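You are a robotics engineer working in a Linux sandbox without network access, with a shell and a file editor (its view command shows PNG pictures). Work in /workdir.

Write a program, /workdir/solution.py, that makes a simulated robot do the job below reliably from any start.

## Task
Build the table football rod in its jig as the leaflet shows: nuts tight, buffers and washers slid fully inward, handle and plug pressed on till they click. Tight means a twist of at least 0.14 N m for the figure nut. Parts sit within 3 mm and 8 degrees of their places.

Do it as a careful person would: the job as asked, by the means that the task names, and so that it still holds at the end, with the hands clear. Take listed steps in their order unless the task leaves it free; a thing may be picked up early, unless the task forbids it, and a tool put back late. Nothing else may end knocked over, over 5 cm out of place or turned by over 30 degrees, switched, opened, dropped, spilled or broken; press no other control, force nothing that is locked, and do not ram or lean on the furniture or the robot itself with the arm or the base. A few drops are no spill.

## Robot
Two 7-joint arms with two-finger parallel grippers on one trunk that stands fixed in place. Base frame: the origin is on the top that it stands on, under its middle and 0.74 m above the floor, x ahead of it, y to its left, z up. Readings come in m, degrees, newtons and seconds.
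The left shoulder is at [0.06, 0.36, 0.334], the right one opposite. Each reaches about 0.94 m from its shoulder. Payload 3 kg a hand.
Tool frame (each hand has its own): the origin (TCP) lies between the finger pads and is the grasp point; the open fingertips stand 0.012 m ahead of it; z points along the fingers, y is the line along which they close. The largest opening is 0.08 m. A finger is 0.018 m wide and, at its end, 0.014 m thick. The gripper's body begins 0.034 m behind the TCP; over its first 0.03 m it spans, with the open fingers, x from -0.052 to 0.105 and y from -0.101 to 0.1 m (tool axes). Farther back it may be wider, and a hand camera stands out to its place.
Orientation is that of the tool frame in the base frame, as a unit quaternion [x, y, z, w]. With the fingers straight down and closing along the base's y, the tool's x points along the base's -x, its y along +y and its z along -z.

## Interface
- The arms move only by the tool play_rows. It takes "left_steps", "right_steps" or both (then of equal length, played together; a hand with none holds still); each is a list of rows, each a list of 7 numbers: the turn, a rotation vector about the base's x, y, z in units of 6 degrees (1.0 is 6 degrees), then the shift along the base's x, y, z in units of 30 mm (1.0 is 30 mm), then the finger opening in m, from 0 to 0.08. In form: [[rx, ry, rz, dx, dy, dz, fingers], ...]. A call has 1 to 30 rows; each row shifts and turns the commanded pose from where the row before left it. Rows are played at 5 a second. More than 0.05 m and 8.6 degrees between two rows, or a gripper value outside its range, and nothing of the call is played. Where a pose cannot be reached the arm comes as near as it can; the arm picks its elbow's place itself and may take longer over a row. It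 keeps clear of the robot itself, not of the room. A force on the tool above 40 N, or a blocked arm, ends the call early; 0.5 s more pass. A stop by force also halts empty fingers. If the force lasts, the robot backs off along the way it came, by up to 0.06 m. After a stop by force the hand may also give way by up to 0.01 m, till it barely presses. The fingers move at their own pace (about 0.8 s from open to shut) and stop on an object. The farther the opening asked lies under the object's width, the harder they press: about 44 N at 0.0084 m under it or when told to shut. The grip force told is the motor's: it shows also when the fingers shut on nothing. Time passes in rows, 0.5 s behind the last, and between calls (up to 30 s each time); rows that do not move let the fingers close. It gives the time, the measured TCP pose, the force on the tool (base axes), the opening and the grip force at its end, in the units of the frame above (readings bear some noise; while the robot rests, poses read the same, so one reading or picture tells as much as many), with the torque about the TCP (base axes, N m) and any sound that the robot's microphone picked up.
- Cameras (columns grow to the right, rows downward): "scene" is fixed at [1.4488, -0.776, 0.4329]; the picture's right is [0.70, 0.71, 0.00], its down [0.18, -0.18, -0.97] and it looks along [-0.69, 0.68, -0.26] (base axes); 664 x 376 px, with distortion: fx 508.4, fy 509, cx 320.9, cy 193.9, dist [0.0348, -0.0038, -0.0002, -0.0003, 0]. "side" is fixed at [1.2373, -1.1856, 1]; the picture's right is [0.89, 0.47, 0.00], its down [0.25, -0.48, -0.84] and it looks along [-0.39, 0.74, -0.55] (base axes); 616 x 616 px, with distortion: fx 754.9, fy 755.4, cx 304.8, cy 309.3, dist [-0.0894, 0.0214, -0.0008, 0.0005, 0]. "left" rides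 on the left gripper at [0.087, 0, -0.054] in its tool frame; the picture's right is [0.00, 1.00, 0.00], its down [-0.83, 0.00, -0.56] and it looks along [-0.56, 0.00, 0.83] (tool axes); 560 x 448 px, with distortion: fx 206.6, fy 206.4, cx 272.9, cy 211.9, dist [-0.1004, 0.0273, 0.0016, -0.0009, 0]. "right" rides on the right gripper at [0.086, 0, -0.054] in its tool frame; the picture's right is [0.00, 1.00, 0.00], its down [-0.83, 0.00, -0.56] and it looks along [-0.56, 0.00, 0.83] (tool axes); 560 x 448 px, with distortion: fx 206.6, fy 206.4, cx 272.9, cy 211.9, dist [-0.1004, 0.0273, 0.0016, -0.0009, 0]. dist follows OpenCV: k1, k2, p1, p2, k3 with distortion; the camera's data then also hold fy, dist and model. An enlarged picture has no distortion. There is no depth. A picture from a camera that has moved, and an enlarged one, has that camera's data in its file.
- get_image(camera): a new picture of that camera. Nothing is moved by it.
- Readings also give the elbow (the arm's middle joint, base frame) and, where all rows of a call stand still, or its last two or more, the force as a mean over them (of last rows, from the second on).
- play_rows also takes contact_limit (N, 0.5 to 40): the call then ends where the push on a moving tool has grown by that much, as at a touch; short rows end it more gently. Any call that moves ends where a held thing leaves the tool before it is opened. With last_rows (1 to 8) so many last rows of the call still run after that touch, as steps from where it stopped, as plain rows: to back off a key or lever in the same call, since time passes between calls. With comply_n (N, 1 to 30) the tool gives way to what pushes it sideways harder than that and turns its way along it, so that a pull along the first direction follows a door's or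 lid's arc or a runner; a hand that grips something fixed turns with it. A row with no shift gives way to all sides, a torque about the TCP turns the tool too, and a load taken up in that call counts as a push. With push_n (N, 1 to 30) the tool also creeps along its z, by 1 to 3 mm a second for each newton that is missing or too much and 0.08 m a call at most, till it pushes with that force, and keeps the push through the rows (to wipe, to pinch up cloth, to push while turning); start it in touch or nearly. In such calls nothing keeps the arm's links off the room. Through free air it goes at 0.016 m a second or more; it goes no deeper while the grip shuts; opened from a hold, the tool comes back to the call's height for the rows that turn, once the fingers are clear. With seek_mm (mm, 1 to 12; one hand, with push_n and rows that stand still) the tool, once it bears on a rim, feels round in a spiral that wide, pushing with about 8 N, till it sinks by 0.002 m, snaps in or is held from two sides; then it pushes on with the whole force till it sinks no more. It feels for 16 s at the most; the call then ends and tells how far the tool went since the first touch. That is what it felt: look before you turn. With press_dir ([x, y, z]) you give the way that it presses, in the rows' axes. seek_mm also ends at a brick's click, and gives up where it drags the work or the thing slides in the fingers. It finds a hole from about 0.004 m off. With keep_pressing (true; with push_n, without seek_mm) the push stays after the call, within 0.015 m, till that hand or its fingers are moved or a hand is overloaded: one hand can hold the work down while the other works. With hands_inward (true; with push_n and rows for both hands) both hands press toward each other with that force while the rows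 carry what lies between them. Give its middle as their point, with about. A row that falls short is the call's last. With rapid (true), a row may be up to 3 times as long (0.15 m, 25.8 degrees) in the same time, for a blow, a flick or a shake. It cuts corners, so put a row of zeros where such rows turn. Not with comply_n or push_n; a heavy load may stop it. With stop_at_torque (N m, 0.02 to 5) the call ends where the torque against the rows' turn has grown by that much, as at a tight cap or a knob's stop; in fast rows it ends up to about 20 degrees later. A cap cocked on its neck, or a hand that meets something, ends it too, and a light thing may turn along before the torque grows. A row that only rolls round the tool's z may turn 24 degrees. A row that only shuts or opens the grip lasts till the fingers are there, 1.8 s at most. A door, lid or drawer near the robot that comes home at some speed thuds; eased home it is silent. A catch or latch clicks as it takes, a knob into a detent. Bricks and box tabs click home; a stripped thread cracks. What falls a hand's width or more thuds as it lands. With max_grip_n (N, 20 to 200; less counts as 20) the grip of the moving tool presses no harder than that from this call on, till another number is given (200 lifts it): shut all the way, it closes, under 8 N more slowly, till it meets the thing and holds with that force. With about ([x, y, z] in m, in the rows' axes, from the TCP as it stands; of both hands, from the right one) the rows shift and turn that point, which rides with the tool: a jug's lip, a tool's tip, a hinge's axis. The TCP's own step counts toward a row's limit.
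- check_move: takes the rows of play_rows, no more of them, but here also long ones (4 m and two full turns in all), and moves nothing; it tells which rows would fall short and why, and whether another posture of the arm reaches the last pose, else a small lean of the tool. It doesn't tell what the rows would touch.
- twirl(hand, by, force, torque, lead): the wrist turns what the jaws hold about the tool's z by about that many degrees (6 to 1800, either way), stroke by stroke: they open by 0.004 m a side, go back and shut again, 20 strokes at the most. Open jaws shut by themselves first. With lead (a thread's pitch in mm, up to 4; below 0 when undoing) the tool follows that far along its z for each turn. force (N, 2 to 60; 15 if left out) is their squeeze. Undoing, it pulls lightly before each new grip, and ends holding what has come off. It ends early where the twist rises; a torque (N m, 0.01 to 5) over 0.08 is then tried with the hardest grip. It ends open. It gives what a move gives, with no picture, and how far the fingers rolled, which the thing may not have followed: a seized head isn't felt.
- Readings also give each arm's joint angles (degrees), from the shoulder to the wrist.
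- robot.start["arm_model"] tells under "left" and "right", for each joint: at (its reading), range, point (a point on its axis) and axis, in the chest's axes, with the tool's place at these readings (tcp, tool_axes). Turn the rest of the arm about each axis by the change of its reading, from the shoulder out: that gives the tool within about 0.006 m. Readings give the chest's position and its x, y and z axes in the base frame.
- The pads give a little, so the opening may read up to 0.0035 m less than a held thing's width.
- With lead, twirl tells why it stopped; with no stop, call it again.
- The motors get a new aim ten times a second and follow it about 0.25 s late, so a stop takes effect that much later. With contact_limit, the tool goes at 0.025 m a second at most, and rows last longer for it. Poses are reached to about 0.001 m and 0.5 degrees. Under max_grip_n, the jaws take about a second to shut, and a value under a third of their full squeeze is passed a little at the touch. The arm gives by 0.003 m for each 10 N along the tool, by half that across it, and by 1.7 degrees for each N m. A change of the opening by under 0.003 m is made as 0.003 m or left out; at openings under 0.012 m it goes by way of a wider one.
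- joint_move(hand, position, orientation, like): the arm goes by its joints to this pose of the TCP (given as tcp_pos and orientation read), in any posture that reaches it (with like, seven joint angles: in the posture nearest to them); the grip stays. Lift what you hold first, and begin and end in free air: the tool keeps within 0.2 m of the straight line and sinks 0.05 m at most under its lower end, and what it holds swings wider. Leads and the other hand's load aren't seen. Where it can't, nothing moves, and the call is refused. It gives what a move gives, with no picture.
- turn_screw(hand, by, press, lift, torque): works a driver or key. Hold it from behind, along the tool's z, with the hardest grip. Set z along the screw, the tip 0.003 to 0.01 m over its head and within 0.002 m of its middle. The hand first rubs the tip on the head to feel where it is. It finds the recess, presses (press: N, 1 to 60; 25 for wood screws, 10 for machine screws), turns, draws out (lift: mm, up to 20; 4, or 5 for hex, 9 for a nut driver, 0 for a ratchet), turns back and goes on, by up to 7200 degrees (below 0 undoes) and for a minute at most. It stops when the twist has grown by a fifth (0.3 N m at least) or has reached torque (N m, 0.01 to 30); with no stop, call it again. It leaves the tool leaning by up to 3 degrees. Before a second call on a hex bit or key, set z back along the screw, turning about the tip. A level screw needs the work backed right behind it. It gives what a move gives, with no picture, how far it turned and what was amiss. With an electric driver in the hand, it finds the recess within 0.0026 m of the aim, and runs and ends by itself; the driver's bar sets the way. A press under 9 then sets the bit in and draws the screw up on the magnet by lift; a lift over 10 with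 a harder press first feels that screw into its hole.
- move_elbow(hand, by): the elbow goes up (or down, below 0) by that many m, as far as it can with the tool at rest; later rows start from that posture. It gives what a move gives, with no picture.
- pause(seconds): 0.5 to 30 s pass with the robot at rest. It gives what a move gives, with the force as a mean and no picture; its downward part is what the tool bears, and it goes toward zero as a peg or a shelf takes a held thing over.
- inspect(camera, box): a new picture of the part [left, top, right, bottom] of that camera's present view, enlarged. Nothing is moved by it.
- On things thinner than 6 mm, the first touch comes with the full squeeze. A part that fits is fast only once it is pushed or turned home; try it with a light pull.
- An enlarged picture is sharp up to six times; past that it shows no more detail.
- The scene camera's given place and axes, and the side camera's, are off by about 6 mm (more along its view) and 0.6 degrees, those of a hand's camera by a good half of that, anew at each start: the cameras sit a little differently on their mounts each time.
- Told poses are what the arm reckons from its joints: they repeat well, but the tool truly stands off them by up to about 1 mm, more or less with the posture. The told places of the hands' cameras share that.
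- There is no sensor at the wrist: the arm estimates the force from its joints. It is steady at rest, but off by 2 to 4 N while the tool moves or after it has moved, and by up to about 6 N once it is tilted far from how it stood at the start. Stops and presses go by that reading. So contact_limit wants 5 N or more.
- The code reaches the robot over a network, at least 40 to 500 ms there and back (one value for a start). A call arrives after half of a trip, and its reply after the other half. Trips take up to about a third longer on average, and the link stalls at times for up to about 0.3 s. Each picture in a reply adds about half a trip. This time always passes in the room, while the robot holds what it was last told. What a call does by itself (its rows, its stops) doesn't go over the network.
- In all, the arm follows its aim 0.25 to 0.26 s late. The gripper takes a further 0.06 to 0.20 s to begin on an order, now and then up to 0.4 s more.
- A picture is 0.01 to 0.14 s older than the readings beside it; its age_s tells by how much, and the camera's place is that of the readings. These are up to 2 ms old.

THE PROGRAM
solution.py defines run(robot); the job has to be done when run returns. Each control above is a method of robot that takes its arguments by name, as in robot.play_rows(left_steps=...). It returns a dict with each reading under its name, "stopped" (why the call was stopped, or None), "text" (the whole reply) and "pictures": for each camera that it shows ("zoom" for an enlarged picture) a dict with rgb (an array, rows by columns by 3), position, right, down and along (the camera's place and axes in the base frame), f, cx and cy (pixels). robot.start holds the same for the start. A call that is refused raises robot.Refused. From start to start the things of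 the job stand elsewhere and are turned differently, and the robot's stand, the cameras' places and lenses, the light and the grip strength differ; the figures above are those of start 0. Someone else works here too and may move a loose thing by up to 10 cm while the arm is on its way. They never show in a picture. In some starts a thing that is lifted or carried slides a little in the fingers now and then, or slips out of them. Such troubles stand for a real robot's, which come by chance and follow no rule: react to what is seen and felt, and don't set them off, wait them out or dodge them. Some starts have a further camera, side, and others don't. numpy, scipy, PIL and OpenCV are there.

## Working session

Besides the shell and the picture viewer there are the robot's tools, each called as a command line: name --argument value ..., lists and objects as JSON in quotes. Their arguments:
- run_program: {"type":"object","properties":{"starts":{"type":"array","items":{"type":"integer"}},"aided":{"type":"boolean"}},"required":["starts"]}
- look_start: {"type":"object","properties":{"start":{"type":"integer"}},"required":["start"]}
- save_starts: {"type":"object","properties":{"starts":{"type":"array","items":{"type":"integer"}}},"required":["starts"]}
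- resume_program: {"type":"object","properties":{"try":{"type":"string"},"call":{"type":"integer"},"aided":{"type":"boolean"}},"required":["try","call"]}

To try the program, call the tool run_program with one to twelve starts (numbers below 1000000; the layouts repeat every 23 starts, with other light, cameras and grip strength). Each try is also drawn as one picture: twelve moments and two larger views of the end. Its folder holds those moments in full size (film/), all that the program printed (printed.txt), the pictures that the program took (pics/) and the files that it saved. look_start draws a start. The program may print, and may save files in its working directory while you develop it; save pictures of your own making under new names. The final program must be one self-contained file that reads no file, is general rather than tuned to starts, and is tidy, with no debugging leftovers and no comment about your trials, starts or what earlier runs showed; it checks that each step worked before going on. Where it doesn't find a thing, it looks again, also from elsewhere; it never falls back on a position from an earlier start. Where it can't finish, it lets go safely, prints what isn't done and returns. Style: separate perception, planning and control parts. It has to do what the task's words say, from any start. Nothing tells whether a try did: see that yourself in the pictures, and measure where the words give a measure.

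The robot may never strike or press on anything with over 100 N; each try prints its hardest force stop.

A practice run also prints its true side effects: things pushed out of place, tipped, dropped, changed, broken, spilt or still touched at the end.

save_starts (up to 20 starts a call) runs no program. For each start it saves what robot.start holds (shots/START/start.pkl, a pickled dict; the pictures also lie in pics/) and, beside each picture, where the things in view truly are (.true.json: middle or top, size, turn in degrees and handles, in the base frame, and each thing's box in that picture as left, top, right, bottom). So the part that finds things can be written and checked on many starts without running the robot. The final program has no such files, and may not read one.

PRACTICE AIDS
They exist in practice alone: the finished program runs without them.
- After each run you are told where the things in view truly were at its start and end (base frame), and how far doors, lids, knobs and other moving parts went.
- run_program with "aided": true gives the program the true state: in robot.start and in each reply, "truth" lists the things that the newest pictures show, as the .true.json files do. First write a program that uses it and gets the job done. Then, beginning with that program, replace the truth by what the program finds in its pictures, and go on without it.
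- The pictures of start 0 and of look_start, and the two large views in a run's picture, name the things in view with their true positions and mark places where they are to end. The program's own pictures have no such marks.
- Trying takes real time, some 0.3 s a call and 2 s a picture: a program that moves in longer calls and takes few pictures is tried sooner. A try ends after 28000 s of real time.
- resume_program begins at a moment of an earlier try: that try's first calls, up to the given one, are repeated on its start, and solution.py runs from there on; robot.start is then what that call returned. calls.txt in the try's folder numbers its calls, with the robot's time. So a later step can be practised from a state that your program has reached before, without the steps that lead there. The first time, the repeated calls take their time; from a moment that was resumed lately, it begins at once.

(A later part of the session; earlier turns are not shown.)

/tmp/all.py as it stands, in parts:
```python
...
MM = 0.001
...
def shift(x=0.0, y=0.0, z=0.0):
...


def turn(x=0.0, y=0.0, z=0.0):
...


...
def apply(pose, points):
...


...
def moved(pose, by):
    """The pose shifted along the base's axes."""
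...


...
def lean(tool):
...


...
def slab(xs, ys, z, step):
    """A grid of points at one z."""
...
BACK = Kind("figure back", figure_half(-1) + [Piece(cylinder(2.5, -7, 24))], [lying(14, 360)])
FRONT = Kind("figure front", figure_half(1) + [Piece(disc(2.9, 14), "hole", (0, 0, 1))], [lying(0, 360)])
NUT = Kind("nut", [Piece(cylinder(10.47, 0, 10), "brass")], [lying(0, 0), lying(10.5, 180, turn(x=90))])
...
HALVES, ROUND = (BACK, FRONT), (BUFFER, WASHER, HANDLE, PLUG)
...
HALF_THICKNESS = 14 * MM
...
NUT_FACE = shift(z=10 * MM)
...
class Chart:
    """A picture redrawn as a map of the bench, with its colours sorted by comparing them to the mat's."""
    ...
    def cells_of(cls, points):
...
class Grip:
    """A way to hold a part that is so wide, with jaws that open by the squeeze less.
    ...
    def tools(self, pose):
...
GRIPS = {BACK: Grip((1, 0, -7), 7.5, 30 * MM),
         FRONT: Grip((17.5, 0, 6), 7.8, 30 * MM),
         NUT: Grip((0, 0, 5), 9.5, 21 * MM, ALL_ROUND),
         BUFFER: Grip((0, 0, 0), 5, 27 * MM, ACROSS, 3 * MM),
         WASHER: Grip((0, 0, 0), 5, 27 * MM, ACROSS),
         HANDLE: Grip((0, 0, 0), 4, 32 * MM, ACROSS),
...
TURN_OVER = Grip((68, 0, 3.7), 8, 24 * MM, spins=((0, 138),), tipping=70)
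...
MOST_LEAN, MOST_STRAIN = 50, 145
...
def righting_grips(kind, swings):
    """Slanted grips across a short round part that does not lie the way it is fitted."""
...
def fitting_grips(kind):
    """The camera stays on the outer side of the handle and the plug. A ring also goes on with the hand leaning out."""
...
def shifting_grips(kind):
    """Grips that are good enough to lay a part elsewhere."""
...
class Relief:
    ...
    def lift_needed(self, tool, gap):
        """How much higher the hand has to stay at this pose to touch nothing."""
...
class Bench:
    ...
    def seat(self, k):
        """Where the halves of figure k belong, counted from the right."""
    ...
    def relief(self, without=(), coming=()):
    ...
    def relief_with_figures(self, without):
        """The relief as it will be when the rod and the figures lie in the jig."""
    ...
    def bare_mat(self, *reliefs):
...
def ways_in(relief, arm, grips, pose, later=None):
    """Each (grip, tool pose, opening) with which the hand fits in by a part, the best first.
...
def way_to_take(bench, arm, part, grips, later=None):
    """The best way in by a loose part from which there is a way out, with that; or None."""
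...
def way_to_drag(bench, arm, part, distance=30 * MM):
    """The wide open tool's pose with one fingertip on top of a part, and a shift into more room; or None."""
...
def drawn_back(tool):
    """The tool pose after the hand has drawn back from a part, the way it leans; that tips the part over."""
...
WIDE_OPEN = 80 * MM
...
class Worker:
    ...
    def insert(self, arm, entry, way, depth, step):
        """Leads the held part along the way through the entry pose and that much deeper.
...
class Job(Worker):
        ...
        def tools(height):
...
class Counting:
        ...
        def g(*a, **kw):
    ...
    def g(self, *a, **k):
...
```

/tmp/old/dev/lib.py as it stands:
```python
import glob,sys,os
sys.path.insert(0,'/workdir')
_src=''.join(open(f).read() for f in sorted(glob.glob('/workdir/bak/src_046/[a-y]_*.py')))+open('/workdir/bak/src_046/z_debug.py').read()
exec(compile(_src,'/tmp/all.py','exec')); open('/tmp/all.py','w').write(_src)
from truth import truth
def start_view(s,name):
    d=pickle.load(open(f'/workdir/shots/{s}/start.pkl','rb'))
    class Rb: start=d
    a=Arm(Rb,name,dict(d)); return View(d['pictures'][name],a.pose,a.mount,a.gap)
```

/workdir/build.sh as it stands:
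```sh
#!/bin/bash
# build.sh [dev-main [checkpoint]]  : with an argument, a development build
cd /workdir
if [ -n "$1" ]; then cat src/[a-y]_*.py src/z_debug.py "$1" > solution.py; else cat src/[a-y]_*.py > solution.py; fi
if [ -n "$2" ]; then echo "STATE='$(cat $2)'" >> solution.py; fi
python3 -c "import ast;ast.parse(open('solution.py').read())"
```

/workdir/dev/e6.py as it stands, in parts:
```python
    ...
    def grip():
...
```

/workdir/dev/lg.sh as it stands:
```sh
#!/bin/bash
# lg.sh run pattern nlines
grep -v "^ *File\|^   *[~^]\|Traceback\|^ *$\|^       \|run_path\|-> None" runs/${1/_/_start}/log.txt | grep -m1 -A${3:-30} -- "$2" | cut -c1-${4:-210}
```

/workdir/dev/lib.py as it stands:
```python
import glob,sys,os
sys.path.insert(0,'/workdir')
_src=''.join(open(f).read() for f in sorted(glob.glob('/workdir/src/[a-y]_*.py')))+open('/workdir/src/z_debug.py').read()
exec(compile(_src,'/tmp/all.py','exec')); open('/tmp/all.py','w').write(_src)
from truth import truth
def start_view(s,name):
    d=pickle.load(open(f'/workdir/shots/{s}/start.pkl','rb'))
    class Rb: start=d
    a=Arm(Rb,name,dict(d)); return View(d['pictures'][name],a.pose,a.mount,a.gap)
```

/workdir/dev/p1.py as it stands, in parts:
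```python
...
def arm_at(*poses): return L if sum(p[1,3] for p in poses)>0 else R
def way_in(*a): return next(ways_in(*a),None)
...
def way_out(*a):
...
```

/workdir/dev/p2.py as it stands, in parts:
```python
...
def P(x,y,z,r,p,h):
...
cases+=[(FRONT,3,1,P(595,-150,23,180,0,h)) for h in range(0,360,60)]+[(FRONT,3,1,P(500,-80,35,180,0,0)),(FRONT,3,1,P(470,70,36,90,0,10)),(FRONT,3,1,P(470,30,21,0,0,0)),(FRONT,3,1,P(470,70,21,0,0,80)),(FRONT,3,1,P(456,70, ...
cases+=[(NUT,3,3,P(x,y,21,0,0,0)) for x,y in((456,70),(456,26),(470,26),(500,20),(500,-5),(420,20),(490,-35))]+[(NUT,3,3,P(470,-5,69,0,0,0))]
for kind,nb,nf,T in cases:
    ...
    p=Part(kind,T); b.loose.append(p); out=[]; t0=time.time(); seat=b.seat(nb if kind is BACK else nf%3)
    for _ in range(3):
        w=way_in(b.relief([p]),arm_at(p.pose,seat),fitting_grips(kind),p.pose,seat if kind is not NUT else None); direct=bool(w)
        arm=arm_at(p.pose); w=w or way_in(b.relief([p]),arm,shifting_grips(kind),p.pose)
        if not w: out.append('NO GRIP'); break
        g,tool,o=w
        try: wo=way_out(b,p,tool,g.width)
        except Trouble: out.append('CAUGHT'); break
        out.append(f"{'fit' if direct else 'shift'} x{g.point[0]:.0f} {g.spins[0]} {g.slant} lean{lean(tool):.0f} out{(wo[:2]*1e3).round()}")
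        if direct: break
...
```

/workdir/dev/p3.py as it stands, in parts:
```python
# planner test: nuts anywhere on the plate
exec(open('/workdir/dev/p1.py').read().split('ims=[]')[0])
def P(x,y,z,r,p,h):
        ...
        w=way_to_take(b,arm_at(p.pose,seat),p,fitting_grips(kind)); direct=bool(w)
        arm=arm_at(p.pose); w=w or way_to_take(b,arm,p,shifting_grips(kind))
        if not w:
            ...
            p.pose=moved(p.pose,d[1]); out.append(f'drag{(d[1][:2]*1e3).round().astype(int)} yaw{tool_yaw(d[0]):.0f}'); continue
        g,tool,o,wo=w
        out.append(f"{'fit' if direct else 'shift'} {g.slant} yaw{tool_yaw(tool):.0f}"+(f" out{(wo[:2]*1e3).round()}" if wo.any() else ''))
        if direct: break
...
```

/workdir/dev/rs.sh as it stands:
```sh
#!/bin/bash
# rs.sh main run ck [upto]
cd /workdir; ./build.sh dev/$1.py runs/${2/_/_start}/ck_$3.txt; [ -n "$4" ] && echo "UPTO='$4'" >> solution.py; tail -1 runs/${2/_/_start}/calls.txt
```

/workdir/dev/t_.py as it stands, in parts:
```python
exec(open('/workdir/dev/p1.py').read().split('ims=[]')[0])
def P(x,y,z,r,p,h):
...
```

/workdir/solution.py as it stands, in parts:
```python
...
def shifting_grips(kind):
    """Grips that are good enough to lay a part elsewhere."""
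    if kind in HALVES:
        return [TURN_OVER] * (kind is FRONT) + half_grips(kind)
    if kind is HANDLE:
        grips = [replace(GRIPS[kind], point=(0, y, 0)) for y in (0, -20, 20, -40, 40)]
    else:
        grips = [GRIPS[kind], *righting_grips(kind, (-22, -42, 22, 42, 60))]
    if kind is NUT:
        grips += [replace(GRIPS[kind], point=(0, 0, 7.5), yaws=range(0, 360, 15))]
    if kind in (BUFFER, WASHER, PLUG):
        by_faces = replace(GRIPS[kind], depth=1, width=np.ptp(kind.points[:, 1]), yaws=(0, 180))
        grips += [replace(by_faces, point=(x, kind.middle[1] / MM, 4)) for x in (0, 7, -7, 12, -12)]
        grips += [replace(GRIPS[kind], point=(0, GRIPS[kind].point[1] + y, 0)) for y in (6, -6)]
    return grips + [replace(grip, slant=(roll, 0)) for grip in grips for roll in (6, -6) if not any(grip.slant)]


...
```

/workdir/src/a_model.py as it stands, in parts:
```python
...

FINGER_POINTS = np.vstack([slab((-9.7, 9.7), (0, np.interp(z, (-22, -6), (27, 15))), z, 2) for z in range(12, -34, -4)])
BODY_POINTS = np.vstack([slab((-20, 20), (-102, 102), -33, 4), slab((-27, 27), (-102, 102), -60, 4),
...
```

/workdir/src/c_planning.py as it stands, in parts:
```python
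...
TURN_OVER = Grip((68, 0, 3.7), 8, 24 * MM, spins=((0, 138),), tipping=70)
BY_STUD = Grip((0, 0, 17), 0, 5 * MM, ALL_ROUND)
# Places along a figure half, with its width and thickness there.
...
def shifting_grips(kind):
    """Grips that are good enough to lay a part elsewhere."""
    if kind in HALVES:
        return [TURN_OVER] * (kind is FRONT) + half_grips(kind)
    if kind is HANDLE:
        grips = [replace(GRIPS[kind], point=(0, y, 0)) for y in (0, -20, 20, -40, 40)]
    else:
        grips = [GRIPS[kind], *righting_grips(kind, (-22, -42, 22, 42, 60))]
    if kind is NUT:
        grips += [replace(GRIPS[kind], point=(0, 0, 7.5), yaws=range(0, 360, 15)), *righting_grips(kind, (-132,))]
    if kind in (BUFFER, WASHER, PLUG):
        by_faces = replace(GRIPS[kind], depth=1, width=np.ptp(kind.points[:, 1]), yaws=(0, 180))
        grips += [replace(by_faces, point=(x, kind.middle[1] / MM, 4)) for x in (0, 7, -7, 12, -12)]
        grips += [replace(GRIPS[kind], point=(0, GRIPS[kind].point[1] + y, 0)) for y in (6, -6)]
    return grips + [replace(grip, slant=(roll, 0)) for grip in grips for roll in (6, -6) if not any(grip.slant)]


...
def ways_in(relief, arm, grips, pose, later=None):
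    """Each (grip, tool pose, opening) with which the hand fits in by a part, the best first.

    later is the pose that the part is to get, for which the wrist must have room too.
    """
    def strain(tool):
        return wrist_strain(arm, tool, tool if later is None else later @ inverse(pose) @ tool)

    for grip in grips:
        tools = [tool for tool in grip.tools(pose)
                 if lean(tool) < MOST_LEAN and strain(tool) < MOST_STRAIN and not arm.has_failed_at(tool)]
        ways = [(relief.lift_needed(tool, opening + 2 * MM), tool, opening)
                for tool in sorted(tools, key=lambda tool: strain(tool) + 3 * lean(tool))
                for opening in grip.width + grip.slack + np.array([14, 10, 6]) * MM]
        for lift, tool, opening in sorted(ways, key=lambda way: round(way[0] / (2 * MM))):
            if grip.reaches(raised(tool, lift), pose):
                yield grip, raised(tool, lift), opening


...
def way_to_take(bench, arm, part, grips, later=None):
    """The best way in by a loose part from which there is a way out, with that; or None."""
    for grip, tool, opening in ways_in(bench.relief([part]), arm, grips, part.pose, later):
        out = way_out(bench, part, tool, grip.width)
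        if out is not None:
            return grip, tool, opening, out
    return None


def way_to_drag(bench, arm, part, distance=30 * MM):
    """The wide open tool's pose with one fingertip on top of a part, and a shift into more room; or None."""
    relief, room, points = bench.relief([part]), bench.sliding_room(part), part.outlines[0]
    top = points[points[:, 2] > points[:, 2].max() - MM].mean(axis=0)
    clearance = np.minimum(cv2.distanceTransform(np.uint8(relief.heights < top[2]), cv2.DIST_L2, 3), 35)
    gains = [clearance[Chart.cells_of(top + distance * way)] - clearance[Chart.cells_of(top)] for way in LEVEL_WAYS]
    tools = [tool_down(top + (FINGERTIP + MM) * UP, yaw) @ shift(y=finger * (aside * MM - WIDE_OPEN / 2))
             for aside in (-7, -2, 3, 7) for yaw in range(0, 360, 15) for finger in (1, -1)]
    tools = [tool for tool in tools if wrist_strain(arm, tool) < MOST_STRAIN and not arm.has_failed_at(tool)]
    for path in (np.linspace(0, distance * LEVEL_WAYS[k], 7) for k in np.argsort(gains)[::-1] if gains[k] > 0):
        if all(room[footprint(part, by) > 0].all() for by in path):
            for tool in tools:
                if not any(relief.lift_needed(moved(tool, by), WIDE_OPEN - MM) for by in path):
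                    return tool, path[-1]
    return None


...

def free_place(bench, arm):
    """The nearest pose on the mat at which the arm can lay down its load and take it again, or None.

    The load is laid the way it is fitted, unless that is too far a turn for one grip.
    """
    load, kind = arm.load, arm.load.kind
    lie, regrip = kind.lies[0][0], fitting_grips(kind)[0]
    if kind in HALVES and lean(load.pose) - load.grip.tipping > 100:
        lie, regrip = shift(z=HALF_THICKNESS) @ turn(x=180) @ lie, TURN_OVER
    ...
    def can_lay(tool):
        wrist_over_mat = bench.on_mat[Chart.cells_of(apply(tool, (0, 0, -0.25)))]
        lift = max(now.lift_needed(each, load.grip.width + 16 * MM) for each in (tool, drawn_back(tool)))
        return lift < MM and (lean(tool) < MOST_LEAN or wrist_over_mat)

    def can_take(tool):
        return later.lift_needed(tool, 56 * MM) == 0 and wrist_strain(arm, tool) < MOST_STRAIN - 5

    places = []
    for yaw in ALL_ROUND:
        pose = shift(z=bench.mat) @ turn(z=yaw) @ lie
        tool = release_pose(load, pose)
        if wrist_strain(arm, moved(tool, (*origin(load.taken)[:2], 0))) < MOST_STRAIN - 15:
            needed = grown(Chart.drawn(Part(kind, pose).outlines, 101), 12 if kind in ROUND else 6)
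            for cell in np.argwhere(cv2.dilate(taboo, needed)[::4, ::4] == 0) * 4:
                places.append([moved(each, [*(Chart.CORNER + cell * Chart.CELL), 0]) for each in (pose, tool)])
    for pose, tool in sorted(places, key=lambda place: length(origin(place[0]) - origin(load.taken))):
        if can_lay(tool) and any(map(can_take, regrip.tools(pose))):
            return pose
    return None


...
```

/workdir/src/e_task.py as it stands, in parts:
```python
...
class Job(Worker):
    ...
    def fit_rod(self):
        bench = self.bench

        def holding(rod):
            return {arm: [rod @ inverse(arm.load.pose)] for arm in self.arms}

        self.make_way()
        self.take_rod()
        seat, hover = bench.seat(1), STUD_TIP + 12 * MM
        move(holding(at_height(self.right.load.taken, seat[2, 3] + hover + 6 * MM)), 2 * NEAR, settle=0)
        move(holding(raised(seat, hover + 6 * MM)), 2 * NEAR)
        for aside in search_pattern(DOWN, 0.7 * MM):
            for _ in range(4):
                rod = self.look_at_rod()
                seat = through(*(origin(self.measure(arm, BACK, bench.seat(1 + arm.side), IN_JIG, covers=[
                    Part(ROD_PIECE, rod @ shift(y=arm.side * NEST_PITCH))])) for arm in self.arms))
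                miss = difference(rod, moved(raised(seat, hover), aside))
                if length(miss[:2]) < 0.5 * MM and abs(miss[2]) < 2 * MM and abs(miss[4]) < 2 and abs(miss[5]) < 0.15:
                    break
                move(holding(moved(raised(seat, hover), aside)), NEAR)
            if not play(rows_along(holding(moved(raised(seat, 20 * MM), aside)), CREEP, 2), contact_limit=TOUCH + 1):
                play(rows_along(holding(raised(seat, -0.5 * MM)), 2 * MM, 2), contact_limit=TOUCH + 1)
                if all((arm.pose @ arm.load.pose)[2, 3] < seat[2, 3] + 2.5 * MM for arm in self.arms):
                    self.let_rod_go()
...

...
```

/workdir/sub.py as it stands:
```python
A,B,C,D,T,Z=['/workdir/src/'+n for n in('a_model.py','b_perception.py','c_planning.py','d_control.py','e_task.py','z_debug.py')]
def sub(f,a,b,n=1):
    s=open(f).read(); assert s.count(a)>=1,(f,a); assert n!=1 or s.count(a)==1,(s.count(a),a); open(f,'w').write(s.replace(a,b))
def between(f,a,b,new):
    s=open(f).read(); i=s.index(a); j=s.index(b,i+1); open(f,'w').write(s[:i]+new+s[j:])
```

```bash
cd /workdir && cat > /tmp/e.py <<'EOF'
import sys; sys.path.insert(0,'/workdir')
from sub import *
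sub(C,'''        grips += [replace(GRIPS[kind], point=(0, 0, 7.5), yaws=range(0, 360, 15)), *righting_grips(kind, (-132,))]
''','''        grips += [replace(GRIPS[kind], point=(0, 0, 7.5), yaws=range(0, 360, 15))]
        grips += righting_grips(kind, (-60, ONTO_RIM, 90, 180))
''')
sub(C,'''BY_STUD = Grip(''','''# A nut that lies upside down is first stood on its rim, with a grip that is swung by this angle.
ONTO_RIM = -134
BY_STUD = Grip(''')
between(C,'def free_place(','    places = []','''def next_lie(load):
    """How to lay down a load, and the grip to take it again: as it is fitted, unless that is too far a turn."""
    kind, lie, angle = load.kind, load.kind.lies[0][0], lean(load.pose)
    if kind in HALVES and angle > 100 + load.grip.tipping:
        return shift(z=HALF_THICKNESS) @ turn(x=180) @ lie, TURN_OVER
    if kind is NUT and angle > 150:
        return NUT_FACE @ turn(x=180), *righting_grips(kind, (ONTO_RIM,))
    if kind is NUT and angle > 75:
        return kind.lies[1][0], *righting_grips(kind, (60,))
    return lie, fitting_grips(kind)[0]


def free_place(bench, arm):
    """The nearest pose on the mat at which the arm can lay down its load and take it again with ease, or None."""
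    load, kind = arm.load, arm.load.kind
    lie, regrip = next_lie(load)
    wide = replace(regrip, width=regrip.width + 20 * MM)
    now, later = bench.relief(), bench.relief_with_figures([])
    taboo = np.uint8(~bench.bare_mat(now, later) | bench.clutter)

    def can_lay(tool):
        wrist_over_mat = bench.on_mat[Chart.cells_of(apply(tool, (0, 0, -0.25)))]
        lift = max(now.lift_needed(each, load.grip.width + 16 * MM) for each in (tool, drawn_back(tool)))
        return lift < MM and (lean(tool) < MOST_LEAN or wrist_over_mat)

''')
sub(C,"if can_lay(tool) and any(map(can_take, regrip.tools(pose))):","if can_lay(tool) and any(ways_in(later, arm, [wide], pose)):")
EOF
python3 /tmp/e.py; cd dev && python3 p3.py 0 26 | cut -c1-260
```

```text
0 [484 -66   0   0] 0s fit (0, 0) yaw0
1 [461 -80   0   0] 1s drag[ 28 -10] yaw90; fit (0, 0) yaw0
1 [488 -53   0   0] 0s drag[ 28 -10] yaw0; fit (0, 0) yaw90
0 [430 -77 180   0] 1s shift (0, -134) yaw-180; ->[368 -80 90 90] lean30 air0; shift (0, 60) yaw180; ->[368 -72 0 90] lean30 air-0; fit (0, 0) yaw-0
0 [600 -20 180   0] 1s shift (0, 180) yaw45; ->[584 -24 180 45] lean0 air0; shift (0, -134) yaw0; ->[640 -40 90 90] lean30 air0; shift (0, 60) yaw180; ->[640 -40 0 0] lean30 air2; fit (0, 0) yaw90
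0 [600 -20  90  40] 0s shift (0, 60) yaw130; ->[600 -16 0 45] lean30 air2; fit (0, 0) yaw45
0 [478 -60   0   0] 0s shift (0, -22) yaw180 out[5. 0.]; ->[552 -64 0 -90] lean22 air0; fit (0, 0) yaw-0
2 [412  70 180   0] 1s shift (0, -134) yaw-180; ->[368 72 90 90] lean30 air0; shift (0, 60) yaw180; ->[368 72 0 90] lean30 air-0; fit (0, 0) yaw-0
1 [474  50 180   0] 1s drag[30 0] yaw-105; shift (0, 180) yaw0; ->[552 48 180 90] lean0 air0; shift (0, -134) yaw-0; ->[616 136 90 -45] lean30 air0; shift (0, 60) yaw45; ->[ 616 136 0 -135] lean30 air0; fit (0, 0) yaw-45
0 [509  71 180   0] 1s shift (0, 180) yaw-90; ->[552 72 180 90] lean0 air0; shift (0, -134) yaw-0; ->[616 136 90 -45] lean30 air0; shift (0, 60) yaw45; ->[ 616 136 0 -135] lean30 air0; fit (0, 0) yaw45
2 [ 501 -117   90   63] 0s drag[ 5 30] yaw0; drag[28 10] yaw15; shift (0, 60) yaw153; ->[552 -80 0 -90] lean30 air0; fit (0, 0) yaw-0
2 [413 -95   0   0] 0s fit (0, 0) yaw180
2 [ 451  114   90 -113] 0s STUCK
1 [479  40 180   0] 1s drag[28 10] yaw15; shift (0, 180) yaw-90; ->[552 48 180 90] lean0 air0; shift (0, -134) yaw-0; ->[616 136 90 -45] lean30 air0; shift (0, 60) yaw45; ->[ 616 136 0 -135] lean30 air0; fit (0, 0) yaw-45
1 [424  48  90 112] 1s drag[-30 0] yaw0; shift (0, 90) yaw-158; ->[384 48 90 -90] lean0 air0; shift (0, -42) yaw180; ->[376 48 0 90] lean30 air5; fit (0, 0) yaw-0
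2 [461  88   0   0] 1s drag[30 0] yaw-90; fit (0, 0) yaw0
1 [504 -70 180   0] 1s shift (0, -134) yaw0; ->[ 600 -160 90 -135] lean30 air0; shift (0, 60) yaw-45; ->[ 600 -160 0 -90] lean30 air-0; fit (0, 0) yaw45
2 [419  75   0   0] 0s fit (0, 0) yaw0
0 [435  85   0   0] 0s drag[-30 0] yaw60; fit (0, 0) yaw90
1 [446 -89  90 -73] 0s drag[-30 0] yaw75; shift (0, 60) yaw17; ->[376 -72 0 90] lean30 air2; fit (0, 0) yaw-0
1 [ 434 -113  180    0] 1s drag[-28 10] yaw90; shift (0, -134) yaw-180; ->[368 -80 90 90] lean30 air0; shift (0, 60) yaw180; ->[368 -72 0 90] lean30 air-0; fit (0, 0) yaw-0
1 [ 431 -103  180    0] 1s drag[-28 10] yaw75; shift (0, -134) yaw-180; ->[368 -80 90 90] lean30 air0; shift (0, 60) yaw180; ->[368 -72 0 90] lean30 air-0; fit (0, 0) yaw-0
0 [442  36  90 -21] 0s drag[-28 10] yaw-90; drag[-28 10] yaw0; drag[-28 10] yaw0; STUCK
1 [ 449 -100  180    0] 1s drag[-30 0] yaw90; shift (0, -134) yaw-180; ->[368 -80 90 90] lean30 air0; shift (0, 60) yaw180; ->[368 -72 0 90] lean30 air-0; fit (0, 0) yaw-0
1 [515 103   0   0] 0s fit (0, 0) yaw-90
1 [466  64   0   0] 0s drag[30 0] yaw-90; fit (0, 0) yaw0
```

```bash
cd /workdir && cat dev/after.py dev/main.py; for s in 146 148 155 156 152 150; do echo "-- $s"; grep -n "== \|DROP\|^nut\|^figure" runs/047_start$s/log.txt | cut -c1-90 | tail -9; done; sed -n 419,445p runs/047_start146/calls.txt | cut -c1-100
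```

```text
def run(robot):
    job = make_job(robot)
    job.left.readings.update({k: v for k, v in robot.start.items() if k != "pictures"})
    for arm in job.arms: arm.lose_aim(); arm.load = None; arm.opening = min(arm.gap, .08)
    for p in job.bench.loose + job.bench.fitted + job.bench.nests: vars(p).setdefault("studied", False)
    if "UPTO" in globals(): DBG["to"] = UPTO
    job.lift_hands(); job.survey_bench(); tell(job)
    job.do()
def run(robot):
    make_job(robot).do()
-- 146
128:   <run_path>.Trouble: DROP at [ 527. -155.  109.]
149:== figure front 2 (call 376 t 624.3 v181 fit140)
160:== figure front 3 (call 399 t 666.0 v186 fit145)
171:== nut 1 (call 419 t 701.1 v191 fit150)
180:nut 1: DROP at [455. -76. 110.]
188:       raise Trouble(f"DROP at {(origin(arm.pose) * 1e3).round()}")
189:   <run_path>.Trouble: DROP at [455. -76. 110.]
200:nut 1: no nut can be gripped
245:== tightening nut 1 (call 586 t 1063.9 v258 fit211)
-- 148
213:== nut 1 (call 500 t 856.9 v210 fit167)
217:nut 1: DROP at [456. -78. 111.]
225:       raise Trouble(f"DROP at {(origin(arm.pose) * 1e3).round()}")
226:   <run_path>.Trouble: DROP at [456. -78. 111.]
235:nut 1: no nut can be gripped
248:nut 1: no nut can be gripped
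261:nut 1: no nut can be gripped
274:nut 1: no nut can be gripped
287:nut 1: no nut can be gripped
-- 155
223:== nut 2 (call 597 t 1521.9 v247 fit195)
227:nut 2: DROP at [455. -84. 111.]
235:       raise Trouble(f"DROP at {(origin(arm.pose) * 1e3).round()}")
236:   <run_path>.Trouble: DROP at [455. -84. 111.]
279:nut 2: no nut can be gripped
328:nut 2: no nut was found
377:nut 2: no nut can be gripped
428:nut 2: no nut can be gripped
482:nut 2: no nut can be gripped
-- 156
238:== nut 2 (call 583 t 1188.0 v254 fit198)
242:nut 2: DROP at [455. -82. 112.]
250:       raise Trouble(f"DROP at {(origin(arm.pose) * 1e3).round()}")
251:   <run_path>.Trouble: DROP at [455. -82. 112.]
262:nut 2: no nut can be gripped
288:nut 2: no nut can be gripped
301:nut 2: no nut can be gripped
314:nut 2: no nut can be gripped
327:nut 2: no nut can be gripped
-- 152
113:== figure front 1 (call 316 t 532.1 v145 fit109)
124:== figure front 2 (call 338 t 579.5 v150 fit114)
135:== figure front 3 (call 358 t 615.5 v155 fit119)
147:== nut 1 (call 378 t 653.5 v160 fit124)
151:nut 1: DROP at [455. -80. 111.]
159:       raise Trouble(f"DROP at {(origin(arm.pose) * 1e3).round()}")
160:   <run_path>.Trouble: DROP at [455. -80. 111.]
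184:nut 1: a move was stopped: stopped in row 11 (right hand): the held thing left the too
211:== tightening nut 1 (call 510 t 902.2 v209 fit173)
-- 150
34:== figure back 2 (call 130 t 230.8 v68 fit47)
38:figure back 2: DROP at [550. -48. 111.]
46:       raise Trouble(f"DROP at {(origin(arm.pose) * 1e3).round()}")
47:   <run_path>.Trouble: DROP at [550. -48. 111.]
58:figure back 2: the fingers met something on the way to the figure back
79:figure back 2: the fingers met something on the way to the figure back
97:figure back 2: the fingers met something on the way to the figure back
118:figure back 2: the fingers met something on the way to the figure back
136:figure back 2: the fingers met something on the way to the figure back
419 701.2 s inspect
420 702.4 s play_rows
421 704.7 s joint_move
422 706.3 s play_rows
423 709.6 s joint_move
424 712.5 s play_rows
425 712.7 s inspect
426 714.0 s play_rows
427 716.7 s joint_move
428 718.3 s play_rows
429 721.4 s joint_move
430 723.8 s play_rows
431 723.9 s inspect
432 728.0 s play_rows
433 728.1 s inspect
434 735.7 s play_rows
435 738.1 s joint_move
436 739.8 s play_rows
437 742.2 s joint_move
438 744.5 s play_rows
439 744.6 s inspect
440 747.4 s play_rows
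441 747.5 s inspect
442 748.6 s play_rows
443 752.1 s play_rows
444 753.7 s play_rows
445 755.8 s play_rows
```

```bash
cd /workdir && for p in "146 445" "155 597" "148 500" "156 583" "152 378"; do set -- $p; awk -v n=$2 '$1>n' runs/047_start$1/joints.txt | grep -m1 -A3 "R \[[^]]*\] \[ *45[0-9] *-[78][0-9] *11[0-9]\]" | cut -c1-90; echo; done; python3 dev/views.py 047_150 4 330 $(grep -A24 "DROP at \[550" runs/047_start150/log.txt | grep -o "fit[0-9]\+" | sed 's/fit\([0-9][0-9]\)$/fit0\1/' | head -4); dev/lg.sh 047_150 "DROP at .550" 14 250
```

```text
446 play_rows 760.4 R [ 32  13   3 140  -2  26 -53] [455 -76 110] e[ 186 -275  623] L [-22
447 play_rows 762.0 R [ 32  13   3 140  -2  26 -53] [455 -76 110] e[ 186 -275  623] L [-22
448 play_rows 763.6 R [ 32  12   3 140  -2  28 -53] [455 -76 120] e[ 179 -279  627] L [-22
449 play_rows 764.7 R [ 32   5   4 140  -1  35 -54] [455 -76 170] e[ 149 -299  642] L [-22


511 play_rows 880.5 R [ 33  13   2 140  -1  27 -53] [456 -78 111] e[ 185 -275  624] L [-23
512 play_rows 881.9 R [ 33  13   2 140  -1  27 -53] [455 -79 111] e[ 184 -275  624] L [-23
513 play_rows 883.5 R [ 33  11   2 140  -1  28 -53] [455 -79 121] e[ 178 -279  627] L [-23
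514 play_rows 884.4 R [ 33   5   3 140  -1  35 -54] [455 -78 169] e[ 148 -298  642] L [-23


389 play_rows 676.3 R [ 33  13   2 141  -1  26 -54] [455 -80 111] e[ 184 -276  624] L [-23
390 play_rows 677.7 R [ 33  13   2 141  -1  26 -54] [455 -80 111] e[ 184 -276  624] L [-23
391 play_rows 679.3 R [ 33  11   2 141  -1  28 -54] [455 -80 120] e[ 178 -279  628] L [-23
392 play_rows 680.3 R [ 33   4   3 140   0  35 -54] [454 -80 170] e[ 148 -299  643] L [-23

figure back 2: DROP at [550. -48. 111.]
   closer figure back [ 581.4  -133.93   23.4     0.      0.      0.  ] -> [ 579.65 -138.11   21.83  118.81   -0.02    4.35] share 0.98 11.5s v92 fit68
jig [456.04  -4.86  41.4    0.     0.    -0.04]
  rod 360.9,344.8,0;  front 670.4,289.0,-172;  front 445.1,316.7,103;  front 510.3,305.9,70; handle 651.0,431.2,-0; plug 596.3,80.8,1; nut 660.6,111.0,-1; buffer 581.3,446.2,-0; washer 578.8,376.0,-0; e back 602.0,-85.3,-0; buffer 651.4,-315.1,-0; nu
   confirm figure back [ 579.55 -138.05   21.83  118.81   -0.02    4.21] True share 0.96 fit69
   [177 play_rows t=322.2] stopped in row 7 (right hand): touch; 
   feel right at [ 597.4 -137.3   52.1] short [ -0.36  -0.07 -14.63] F [-0.4  1.3  1.2] STOP
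figure back 2: the fingers met something on the way to the figure back
jig [456.04  -4.86  41.4    0.     0.    -0.04]
  rod 361.1,344.2,-0;  front 670.4,288.3,-172;  front 445.2,316.3,103;  front 510.4,305.4,70; handle 650.9,430.4,-0; plug 596.3,80.2,1; nut 660.6,110.3,-1; buffer 581.4,445.4,0; washer 578.8,375.5,-0; e back 602.1,-85.0,-0; buffer 651.6,-315.1,0; e b
   closer figure back [ 580.   -138.04   21.83  118.81   -0.02    4.47] -> [ 579.61 -137.99   21.84  118.8    -0.02    4.44] share 0.95 10.9s v117 fit90
   confirm figure back [ 580.2  -137.81   21.83  118.8    -0.03    4.43] False share 0.95 fit90
   not taken
   confirm figure back [ 580.   -138.08   21.84  118.8    -0.03    4.4 ] True share 0.72 fit91
   [219 play_rows t=396.6] stopped in row 6 (right hand): touch; 
```

View /workdir/m.png

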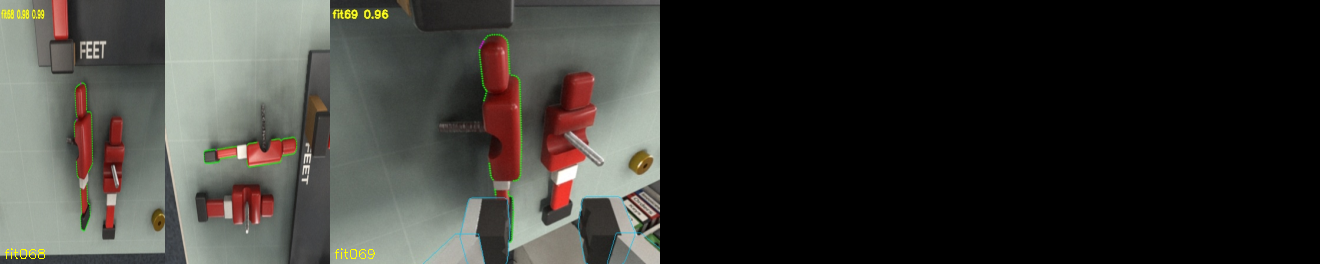

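```bash
cd /workdir && cat > /tmp/e.py <<'EOF'
import sys; sys.path.insert(0,'/workdir')
from sub import *
sub(A,'''FINGER_POINTS = np.vstack([slab((-9.7, 9.7), (0, np.interp(z, (-22, -6), (27, 15))), z, 2) for z in range(12, -34, -4)])''',
'''FINGER_POINTS = np.vstack([slab((-9.7, 9.7), (0, np.interp(z, (-22, -6), (28, 16))), z, 2)
                           for z in range(12, -34, -4)])''')
sub(C,"relief.lift_needed(tool, opening + 2 * MM)","relief.lift_needed(tool, opening)")
sub(C,"np.array([14, 10, 6]) * MM","np.array([14, 10, 6, 22]) * MM")
sub(C,"ways_in(bench.relief([part]), arm, grips, part.pose, later)","ways_in(bench.relief(), arm, grips, part.pose, later)")
sub(C,"load.grip.width + 16 * MM","load.grip.width + 14 * MM",2)
sub(C,"WIDE_OPEN - MM","WIDE_OPEN")
s=open('/workdir/dev/p2.py').read()
s=s.replace("w=way_in(b.relief([p]),arm_at(p.pose,seat),fitting_grips(kind),p.pose,seat if kind is not NUT else None)","w=way_to_take(b,arm_at(p.pose,seat),p,fitting_grips(kind),seat if kind is not NUT else None)")
s=s.replace("way_in(b.relief([p]),arm,shifting_grips(kind),p.pose)","way_to_take(b,arm,p,shifting_grips(kind))")
s=s.replace("""        g,tool,o=w
        try: wo=way_out(b,p,tool,g.width)
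        except Trouble: out.append('CAUGHT'); break
""","        g,tool,o,wo=w\n").replace("if not w: out.append('NO GRIP'); break","if not w: out.append('NO GRIP '+str(bool(way_to_drag(b,arm,p)))); break").replace("lean{lean(tool):.0f} out","lean{lean(tool):.0f} o{o*1e3:.0f} out")
s=s.replace("cases+=[(NUT","cases+=[(BACK,1,0,P(579.6,-138.1,21.8,118.8,0,4.3))]\n#[(NUT").replace("for _ in range(3)","for _ in range(4)")
open('/workdir/dev/p2.py','w').write(s)
EOF
python3 /tmp/e.py; cd dev && python3 p2.py | cut -c1-250; sed -n 30,70p p1.py | cut -c1-220
```

```text
 back [533 -52  34  90  10  11] 0s shift x18 (-90, 0) (0, 0) lean10 o28 out[0. 0.]; ->[584. -48. 0. 0.] lean30 yaw0 air-0; fit x1 (0, 0) (0, 0) lean0 o44 out[0. 0.]
 back [523 -40  35 123  13   1] 0s shift x47 (-90, 0) (0, 0) lean35 o27 out[0. 0.]; ->[584. -40. 0. 0.] lean30 yaw0 air-0; fit x1 (0, 0) (0, 0) lean0 o44 out[0. 0.]
 back [492 -62  35 119   0   5] 0s shift x70 (-90, 0) (0, 0) lean29 o29 out[0. 0.]; ->[584. -64. 0. 0.] lean30 yaw0 air0; fit x1 (0, 0) (0, 0) lean0 o44 out[0. 0.]
 back [480 -44  36   0   0  19] 0s shift x0 (0, 0) (0, 0) lean0 o19 out[0. 0.]; ->[576. -48. 0. 90.] lean0 yaw180 air-0; fit x1 (0, 0) (0, 0) lean0 o44 out[0. 0.]
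 back [490 -69  36  90   0  -6] 0s shift x18 (-90, 0) (0, 0) lean0 o28 out[0. 0.]; ->[584. -72. 0. 0.] lean30 yaw0 air0; fit x1 (0, 0) (0, 0) lean0 o44 out[0. 0.]
 back [ 462 -155   59   -2  -13    0] 0s fit x1 (0, 0) (0, 0) lean13 o44 out[0. 0.]
 back [ 455 -155   55    0    0    0] 0s fit x1 (0, 0) (0, 0) lean0 o44 out[0. 0.]
 back [ 455 -110   36  -90    0    0] 0s shift x47 (90, 0) (0, 0) lean0 o20 out[0. 0.]; ->[576. -8. 0. 45.] lean30 yaw45 air1; fit x1 (0, 0) (0, 0) lean0 o44 out[0. 0.]
 back [ 455 -110   36  -90    0    0] 0s shift x47 (90, 0) (0, 0) lean0 o20 out[0. 0.]; ->[ 584. -152. 0. 0.] lean30 yaw-0 air1; fit x1 (0, 0) (0, 0) lean0 o44 out[0. 0.]
front [ 463 -137   61    1    5   -2] 0s fit x18 (0, 0) (0, 0) lean5 o44 out[0. 0.]
front [ 455 -155   55    0    0    0] 0s shift x1 (0, 0) (0, 0) lean0 o44 out[0. 0.]; ->[ 512. -240. 0. -45.] lean0 yaw-45 air0; fit x18 (0, 0) (0, 0) lean0 o44 out[0. 0.]
front [595 146  23 180   0 127] 0s shift x1 (180, 0) (0, 0) lean0 o44 out[0. 0.]; ->[592. 176. 180. 45.] lean0 yaw-135 air-0; shift x68 (0, 138) (0, 0) lean42 o38 out[0. 0.]; ->[592. 176. 0. 90.] lean70 yaw-90 air-0; fit x18 (0, 0) (0, 0) lean0 o44 o
front [ 595 -150   23  180    0    0] 0s shift x1 (180, 0) (0, 0) lean0 o44 out[0. 0.]; ->[ 584. -160. 180. 45.] lean0 yaw45 air-0; shift x68 (0, 138) (0, 0) lean42 o38 out[0. 0.]; ->[ 600. -152. 0. -135.] lean70 yaw45 air-0; fit x18 (0, 0) (0, 0) le
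front [ 595 -150   23  180    0   60] 0s shift x68 (0, 138) (0, 0) lean42 o38 out[0. 0.]; ->[ 600. -152. 0. -135.] lean70 yaw45 air0; fit x18 (0, 0) (0, 0) lean0 o44 out[0. 0.]
front [ 595 -150   23 -180    0  120] 0s shift x1 (180, 0) (0, 0) lean0 o44 out[0. 0.]; ->[ 592. -152. 180. 90.] lean0 yaw90 air-0; shift x68 (0, 138) (0, 0) lean42 o38 out[0. 0.]; ->[ 600. -152. 0. -135.] lean70 yaw45 air0; fit x18 (0, 0) (0, 0) lea
front [ 595 -150   23  180    0  180] 0s shift x1 (180, 0) (0, 0) lean0 o44 out[0. 0.]; ->[ 592. -176. 180. -45.] lean0 yaw135 air-0; shift x68 (0, 138) (0, 0) lean42 o38 out[0. 0.]; ->[ 608. -160. 0. -135.] lean70 yaw45 air-0; fit x18 (0, 0) (0, 0) 
front [ 595 -150   23  180    0 -120] 0s shift x1 (180, 0) (0, 0) lean0 o44 out[0. 0.]; ->[ 592. -176. 180. -45.] lean0 yaw135 air-0; shift x68 (0, 138) (0, 0) lean42 o38 out[0. 0.]; ->[ 608. -160. 0. -135.] lean70 yaw45 air-0; fit x18 (0, 0) (0, 0) 
front [ 595 -150   23  180    0  -60] 0s shift x1 (180, 0) (0, 0) lean0 o44 out[0. 0.]; ->[ 592. -176. 180. -45.] lean0 yaw135 air-0; shift x68 (0, 138) (0, 0) lean42 o38 out[0. 0.]; ->[ 608. -160. 0. -135.] lean70 yaw45 air-0; fit x18 (0, 0) (0, 0) 
front [500 -80  35 180   0   0] 0s shift x68 (0, 138) (0, 0) lean42 o38 out[10. 0.]; ->[576. -80. 0. -90.] lean70 yaw90 air-0; fit x18 (0, 0) (0, 0) lean0 o44 out[0. 0.]
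front [470  70  36  90   0  10] 0s shift x18 (-90, 0) (0, 0) lean0 o28 out[ 38. -14.]; ->[592. 24. 0. -45.] lean30 yaw-45 air0; fit x18 (0, 0) (0, 0) lean0 o44 out[0. 0.]
front [470  30  21   0   0   0] 0s NO GRIP True
front [470  70  21   0   0  80] 0s NO GRIP False
front [456  70  62   0  10  20] 0s fit x18 (0, 0) (0, 0) lean10 o44 out[0. 0.]
 back [ 580 -138   22  119    0    4] 0s shift x18 (-90, 0) (0, 0) lean29 o36 out[0. 0.]; ->[ 600. -168. 0. 135.] lean30 yaw135 air0; fit x1 (0, 0) (0, 0) lean0 o44 out[0. 0.]
for s in LAY:
    b=Bench(st['jig']); b.on_mat,b.wood=st['on_mat'],st['wood']
    b.loose=[Part(KINDS[n],p) for n,p in st['loose'] if n not in('figure front',)]+[Part(FRONT,T) for T in LAY[s]]
    backs=b.all_of(BACK)
    for k in (0,1): b.loose.remove(backs[k]); b.fitted.append(Part(BACK,b.seat(k)))
    b.rests|=grown(Chart.drawn(b.all_of(ROD)[0].outlines),12)>0
    out=[];t0=time.time()
    def aside(parts):
        for p in parts:
            arm=arm_at(p.pose); w=way_in(b.relief([p]),arm,shifting_grips(p.kind),p.pose)
            if w:
                g,tool,_o=w; o=way_out(b,p,tool,g.width)
                if o is None: out.append('CAUGHT'); continue
                out.extend([f'out{(o[:2]*1e3).round()}'] if o.any() else []); b.loose.remove(p); arm.load=Load(p.kind,inverse(tool)@p.pose,g,p.pose)
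                q=free_place(b,arm); out.append(f"move g{g.point[0]} s{g.slant[0]} z{(tool[2,3]-b.mat)*1e3:.0f} {p6(p.pose)[[0,1,5]].round()}->{None if q is None else p6(q)[[0,1,5]].round()}"); b.loose.append(Part(p.kind
    for _ in range(10):
        relief=b.relief_with_figures(b.all_of(FRONT,BACK))
        hind=[p for p in b.all_of(FRONT) if not way_in(relief,arm_at(p.pose),fitting_grips(FRONT),p.pose,b.seat(1))]
        if not aside(hind): break
    out.append('|')
    b.loose=[p for p in b.loose if p.kind not in(ROD,BACK)]; b.fitted+=[Part(BACK,b.seat(2)),Part(ROD,b.seat(1)@BAND_FROM_MIDDLE_HOLE)]
    def fetch(k):
        for _ in range(5):
            parts=sorted(b.all_of(FRONT),key=lambda p:length(origin(p.pose)-origin(b.seat(k))))
            for p in parts:
                a=arm_at(p.pose,b.seat(k)); w=way_in(b.relief([p]),a,fitting_grips(FRONT),p.pose,b.seat(k))
                if w: o=way_out(b,p,w[1],.03); out.extend(['CAUGHT2'] if o is None else [f'out{(o[:2]*1e3).round()}'] if o.any() else []); b.loose.remove(p); b.fitted.append(Part(FRONT,b.seat(k))); out.append(f"{'RL'[a.s
            if not aside(parts) and not aside(b.neighbours(parts[0])): break
        out.append(f'NOFIT{k}')
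    for k in range(3): fetch(k)
    print(s,f"{time.time()-t0:.1f}s",'; '.join(out))
```

```bash
cd /workdir && python3 - <<'EOF'
import sys; sys.path.insert(0,'/workdir')
from sub import *
sub(C,"relief.lift_needed(moved(tool, by), WIDE_OPEN)","relief.lift_needed(moved(tool, by), WIDE_OPEN - MM)")
s=open('dev/p1.py').read()
s=s.replace("w=way_in(b.relief([p]),arm,shifting_grips(p.kind),p.pose)","w=way_to_take(b,arm,p,shifting_grips(p.kind))").replace("g,tool,_o=w; o=way_out(b,p,tool,g.width)","g,tool,_o,o=w")
s=s.replace("w=way_in(b.relief([p]),a,fitting_grips(FRONT),p.pose,b.seat(k))","w=way_to_take(b,a,p,fitting_grips(FRONT),b.seat(k))")
open('dev/p1.py','w').write(s)
EOF
cd dev && python3 p1.py 30 > /tmp/p1.txt; grep -c . /tmp/p1.txt; grep -c "NOFIT\|None" /tmp/p1.txt; sed -n 3,25p /tmp/p1.txt | cut -c1-200; grep "NOFIT\|None" /tmp/p1.txt | cut -c1-300
```

```text
55
0
0 0.4s move g1.0 s0 z13 [450. 344. 157.]->[416. 376.  90.]; move g1.0 s0 z13 [616. 183. 115.]->[616. 184.  45.]; |; L14; L14; L14
1 0.3s |; L14; L14; out[ 7. 39.]; L14
2 0.8s move g1.0 s0 z13 [514. 305. -82.]->[520. 304.   0.]; |; L14; L14; move g1.0 s0 z20 [389. 312. -79.]->[368. 344. -45.]; L14
3 0.4s move g1.0 s0 z13 [ 460.  252. -157.]->[536. 264.   0.]; |; L14; L14; L14
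4 0.6s out[15.  0.]; move g1.0 s0 z13 [402. 226.  -7.]->[440. 400.  45.]; out[5. 0.]; move g1.0 s0 z13 [ 445.  323. -163.]->[512. 360.  45.]; |; L14; L14; L14
5 0.2s move g1.0 s0 z13 [522. 296. 105.]->[520. 296.   0.]; |; R14; L14; L14
6 0.3s move g1.0 s0 z13 [462. 246.  64.]->[520. 264.   0.]; |; L14; L14; L14
7 0.2s move g1.0 s0 z13 [451. 357.  94.]->[416. 376.  90.]; |; L14; L14; L14
8 0.3s move g17.5 s0 z13 [443. 218.  14.]->[520. 272.   0.]; |; L14; L14; L14
9 0.3s move g1.0 s0 z13 [513. 297. 142.]->[520. 296.   0.]; |; L14; L14; L14
10 0.3s move g1.0 s0 z13 [ 467.  257. -149.]->[520. 264.   0.]; |; L14; L14; L14
11 0.5s move g70.0 s0 z13 [395. 310. -75.]->[400. 408.   0.]; move g1.0 s0 z13 [579. 226. 173.]->[576. 224.   0.]; |; L14; L14; L14
12 0.5s move g1.0 s0 z13 [445. 316. 103.]->[416. 376.  90.]; move g1.0 s0 z13 [510. 305.  70.]->[520. 320.   0.]; |; L14; L14; L14
13 0.4s move g1.0 s0 z13 [ 443.  366. -127.]->[440. 400.  45.]; move g1.0 s0 z13 [613. 204. -83.]->[616. 208.  45.]; |; L14; L14; L14
14 0.6s move g1.0 s0 z13 [ 501.  241. -173.]->[544. 280.  45.]; |; L14; L14; out[-38.  14.]; L14
15 0.5s move g1.0 s0 z13 [432. 246. -17.]->[536. 240.   0.]; move g1.0 s0 z13 [496. 333. 125.]->[512. 360.  45.]; |; L14; L14; L14
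16 0.3s move g1.0 s0 z13 [ 475.  288. -123.]->[512. 360.  45.]; |; L14; L14; L14
17 0.3s move g1.0 s0 z13 [524. 385. -91.]->[528. 408.   0.]; |; L14; L14; L14
18 0.5s move g1.0 s0 z13 [460. 271. 158.]->[520. 296.   0.]; move g1.0 s0 z13 [452. 383.  13.]->[440. 400.  45.]; |; L14; L14; L14
19 0.6s move g-14.0 s0 z17 [407. 251. 100.]->[416. 376.  90.]; move g1.0 s0 z13 [491. 305. -27.]->[520. 264.   0.]; |; L14; L14; L14
20 0.4s out[15.  0.]; move g1.0 s0 z13 [434. 309. 156.]->[416. 376.  90.]; |; L14; L14; L14
21 0.3s move g1.0 s0 z13 [469. 256.  54.]->[520. 272.   0.]; |; L14; L14; L14
22 0.4s move g1.0 s0 z13 [ 440.  352. -117.]->[440. 400.  45.]; move g1.0 s0 z13 [501. 265.  87.]->[520. 264.   0.]; |; L14; L14; L14
```

```bash
cd /workdir && dev/rs.sh after 047_146 419 "tightening nut 1"
```

```text
894 4148.9 s play_rows
```

resume_program --try "047_start146" --call 449

```text
start 146: the program ran to its end; ended at 1076 s after 85 calls; force stops 0; side effects: none; picture: runs/048_start146/film.png
truly, at the start (base frame, m): figure back middle [0.62, -0.225, 0.028], turned 90.0 degrees; figure front middle [0.62, 0.165, 0.016], turned 90.0 degrees; figure back middle [0.62, -0.155, 0.028], turned 90.0 degrees; figure front middle [0.627, 0.236, 0.016], turned -79.0 degrees; figure back middle [0.62, -0.085, 0.028], turned 90.0 degrees; figure front middle [0.46, 0.222, 0.016], turned 104.0 degrees; football rod middle [0.361, 0.065, 0.035], turned 180.0 degrees; rod buffer middle [0.651, -0.315, 0.022], turned 180.0 degrees; rod washer middle [0.578, -0.315, 0.022], turned 0.0 degrees; rod buffer middle [0.581, 0.445, 0.022], turned 180.0 degrees; rod washer middle [0.578, 0.375, 0.022], turned 0.0 degrees; figure nut middle [0.66, 0.01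, 0.014], turned 90.0 degrees; figure nut middle [0.66, 0.06, 0.014], turned 90.0 degrees; figure nut middle [0.66, 0.11, 0.014], turned 90.0 degrees; rod handle middle [0.651, 0.43, 0.025], turned 180.0 degrees; handle plug middle [0.596, 0.081, 0.022], turned -124.0 degrees
truly, at the end (base frame, m): figure back middle [0.473, -0.155, 0.06], turned 91.0 degrees; figure front middle [0.473, -0.155, 0.062], turned 90.0 degrees; figure back middle [0.473, -0.005, 0.06], turned 90.0 degrees; figure front middle [0.473, -0.006, 0.062], turned 90.0 degrees; figure back middle [0.473, 0.145, 0.06], turned 90.0 degrees; figure front middle [0.473, 0.145, 0.062], turned 90.0 degrees; football rod middle [0.455, 0.05, 0.055], turned 0.0 degrees; rod buffer middle [0.651, -0.315, 0.022], turned -180.0 degrees; rod washer middle [0.578, -0.315, 0.022], turned 0.0 degrees; rod buffer middle [0.581, 0.445, 0.022], turned -180.0 degrees; rod washer middle [0.578, 0.375, 0.022], turned 0.0 degrees; figure nut middle [0.391, -0.081, 0.019], turned 99.0 degrees; figure nut middle [0.455, -0.155, 0.074], turned 62.0 degrees; figure nut middle [0.66, 0.11, 0.014], turned 90.0 degrees; rod handle middle [0.651, 0.43, 0.025], turned 180.0 degrees; handle plug middle [0.596, 0.081, 0.022], turned -139.0 degrees
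The rod is built.
```

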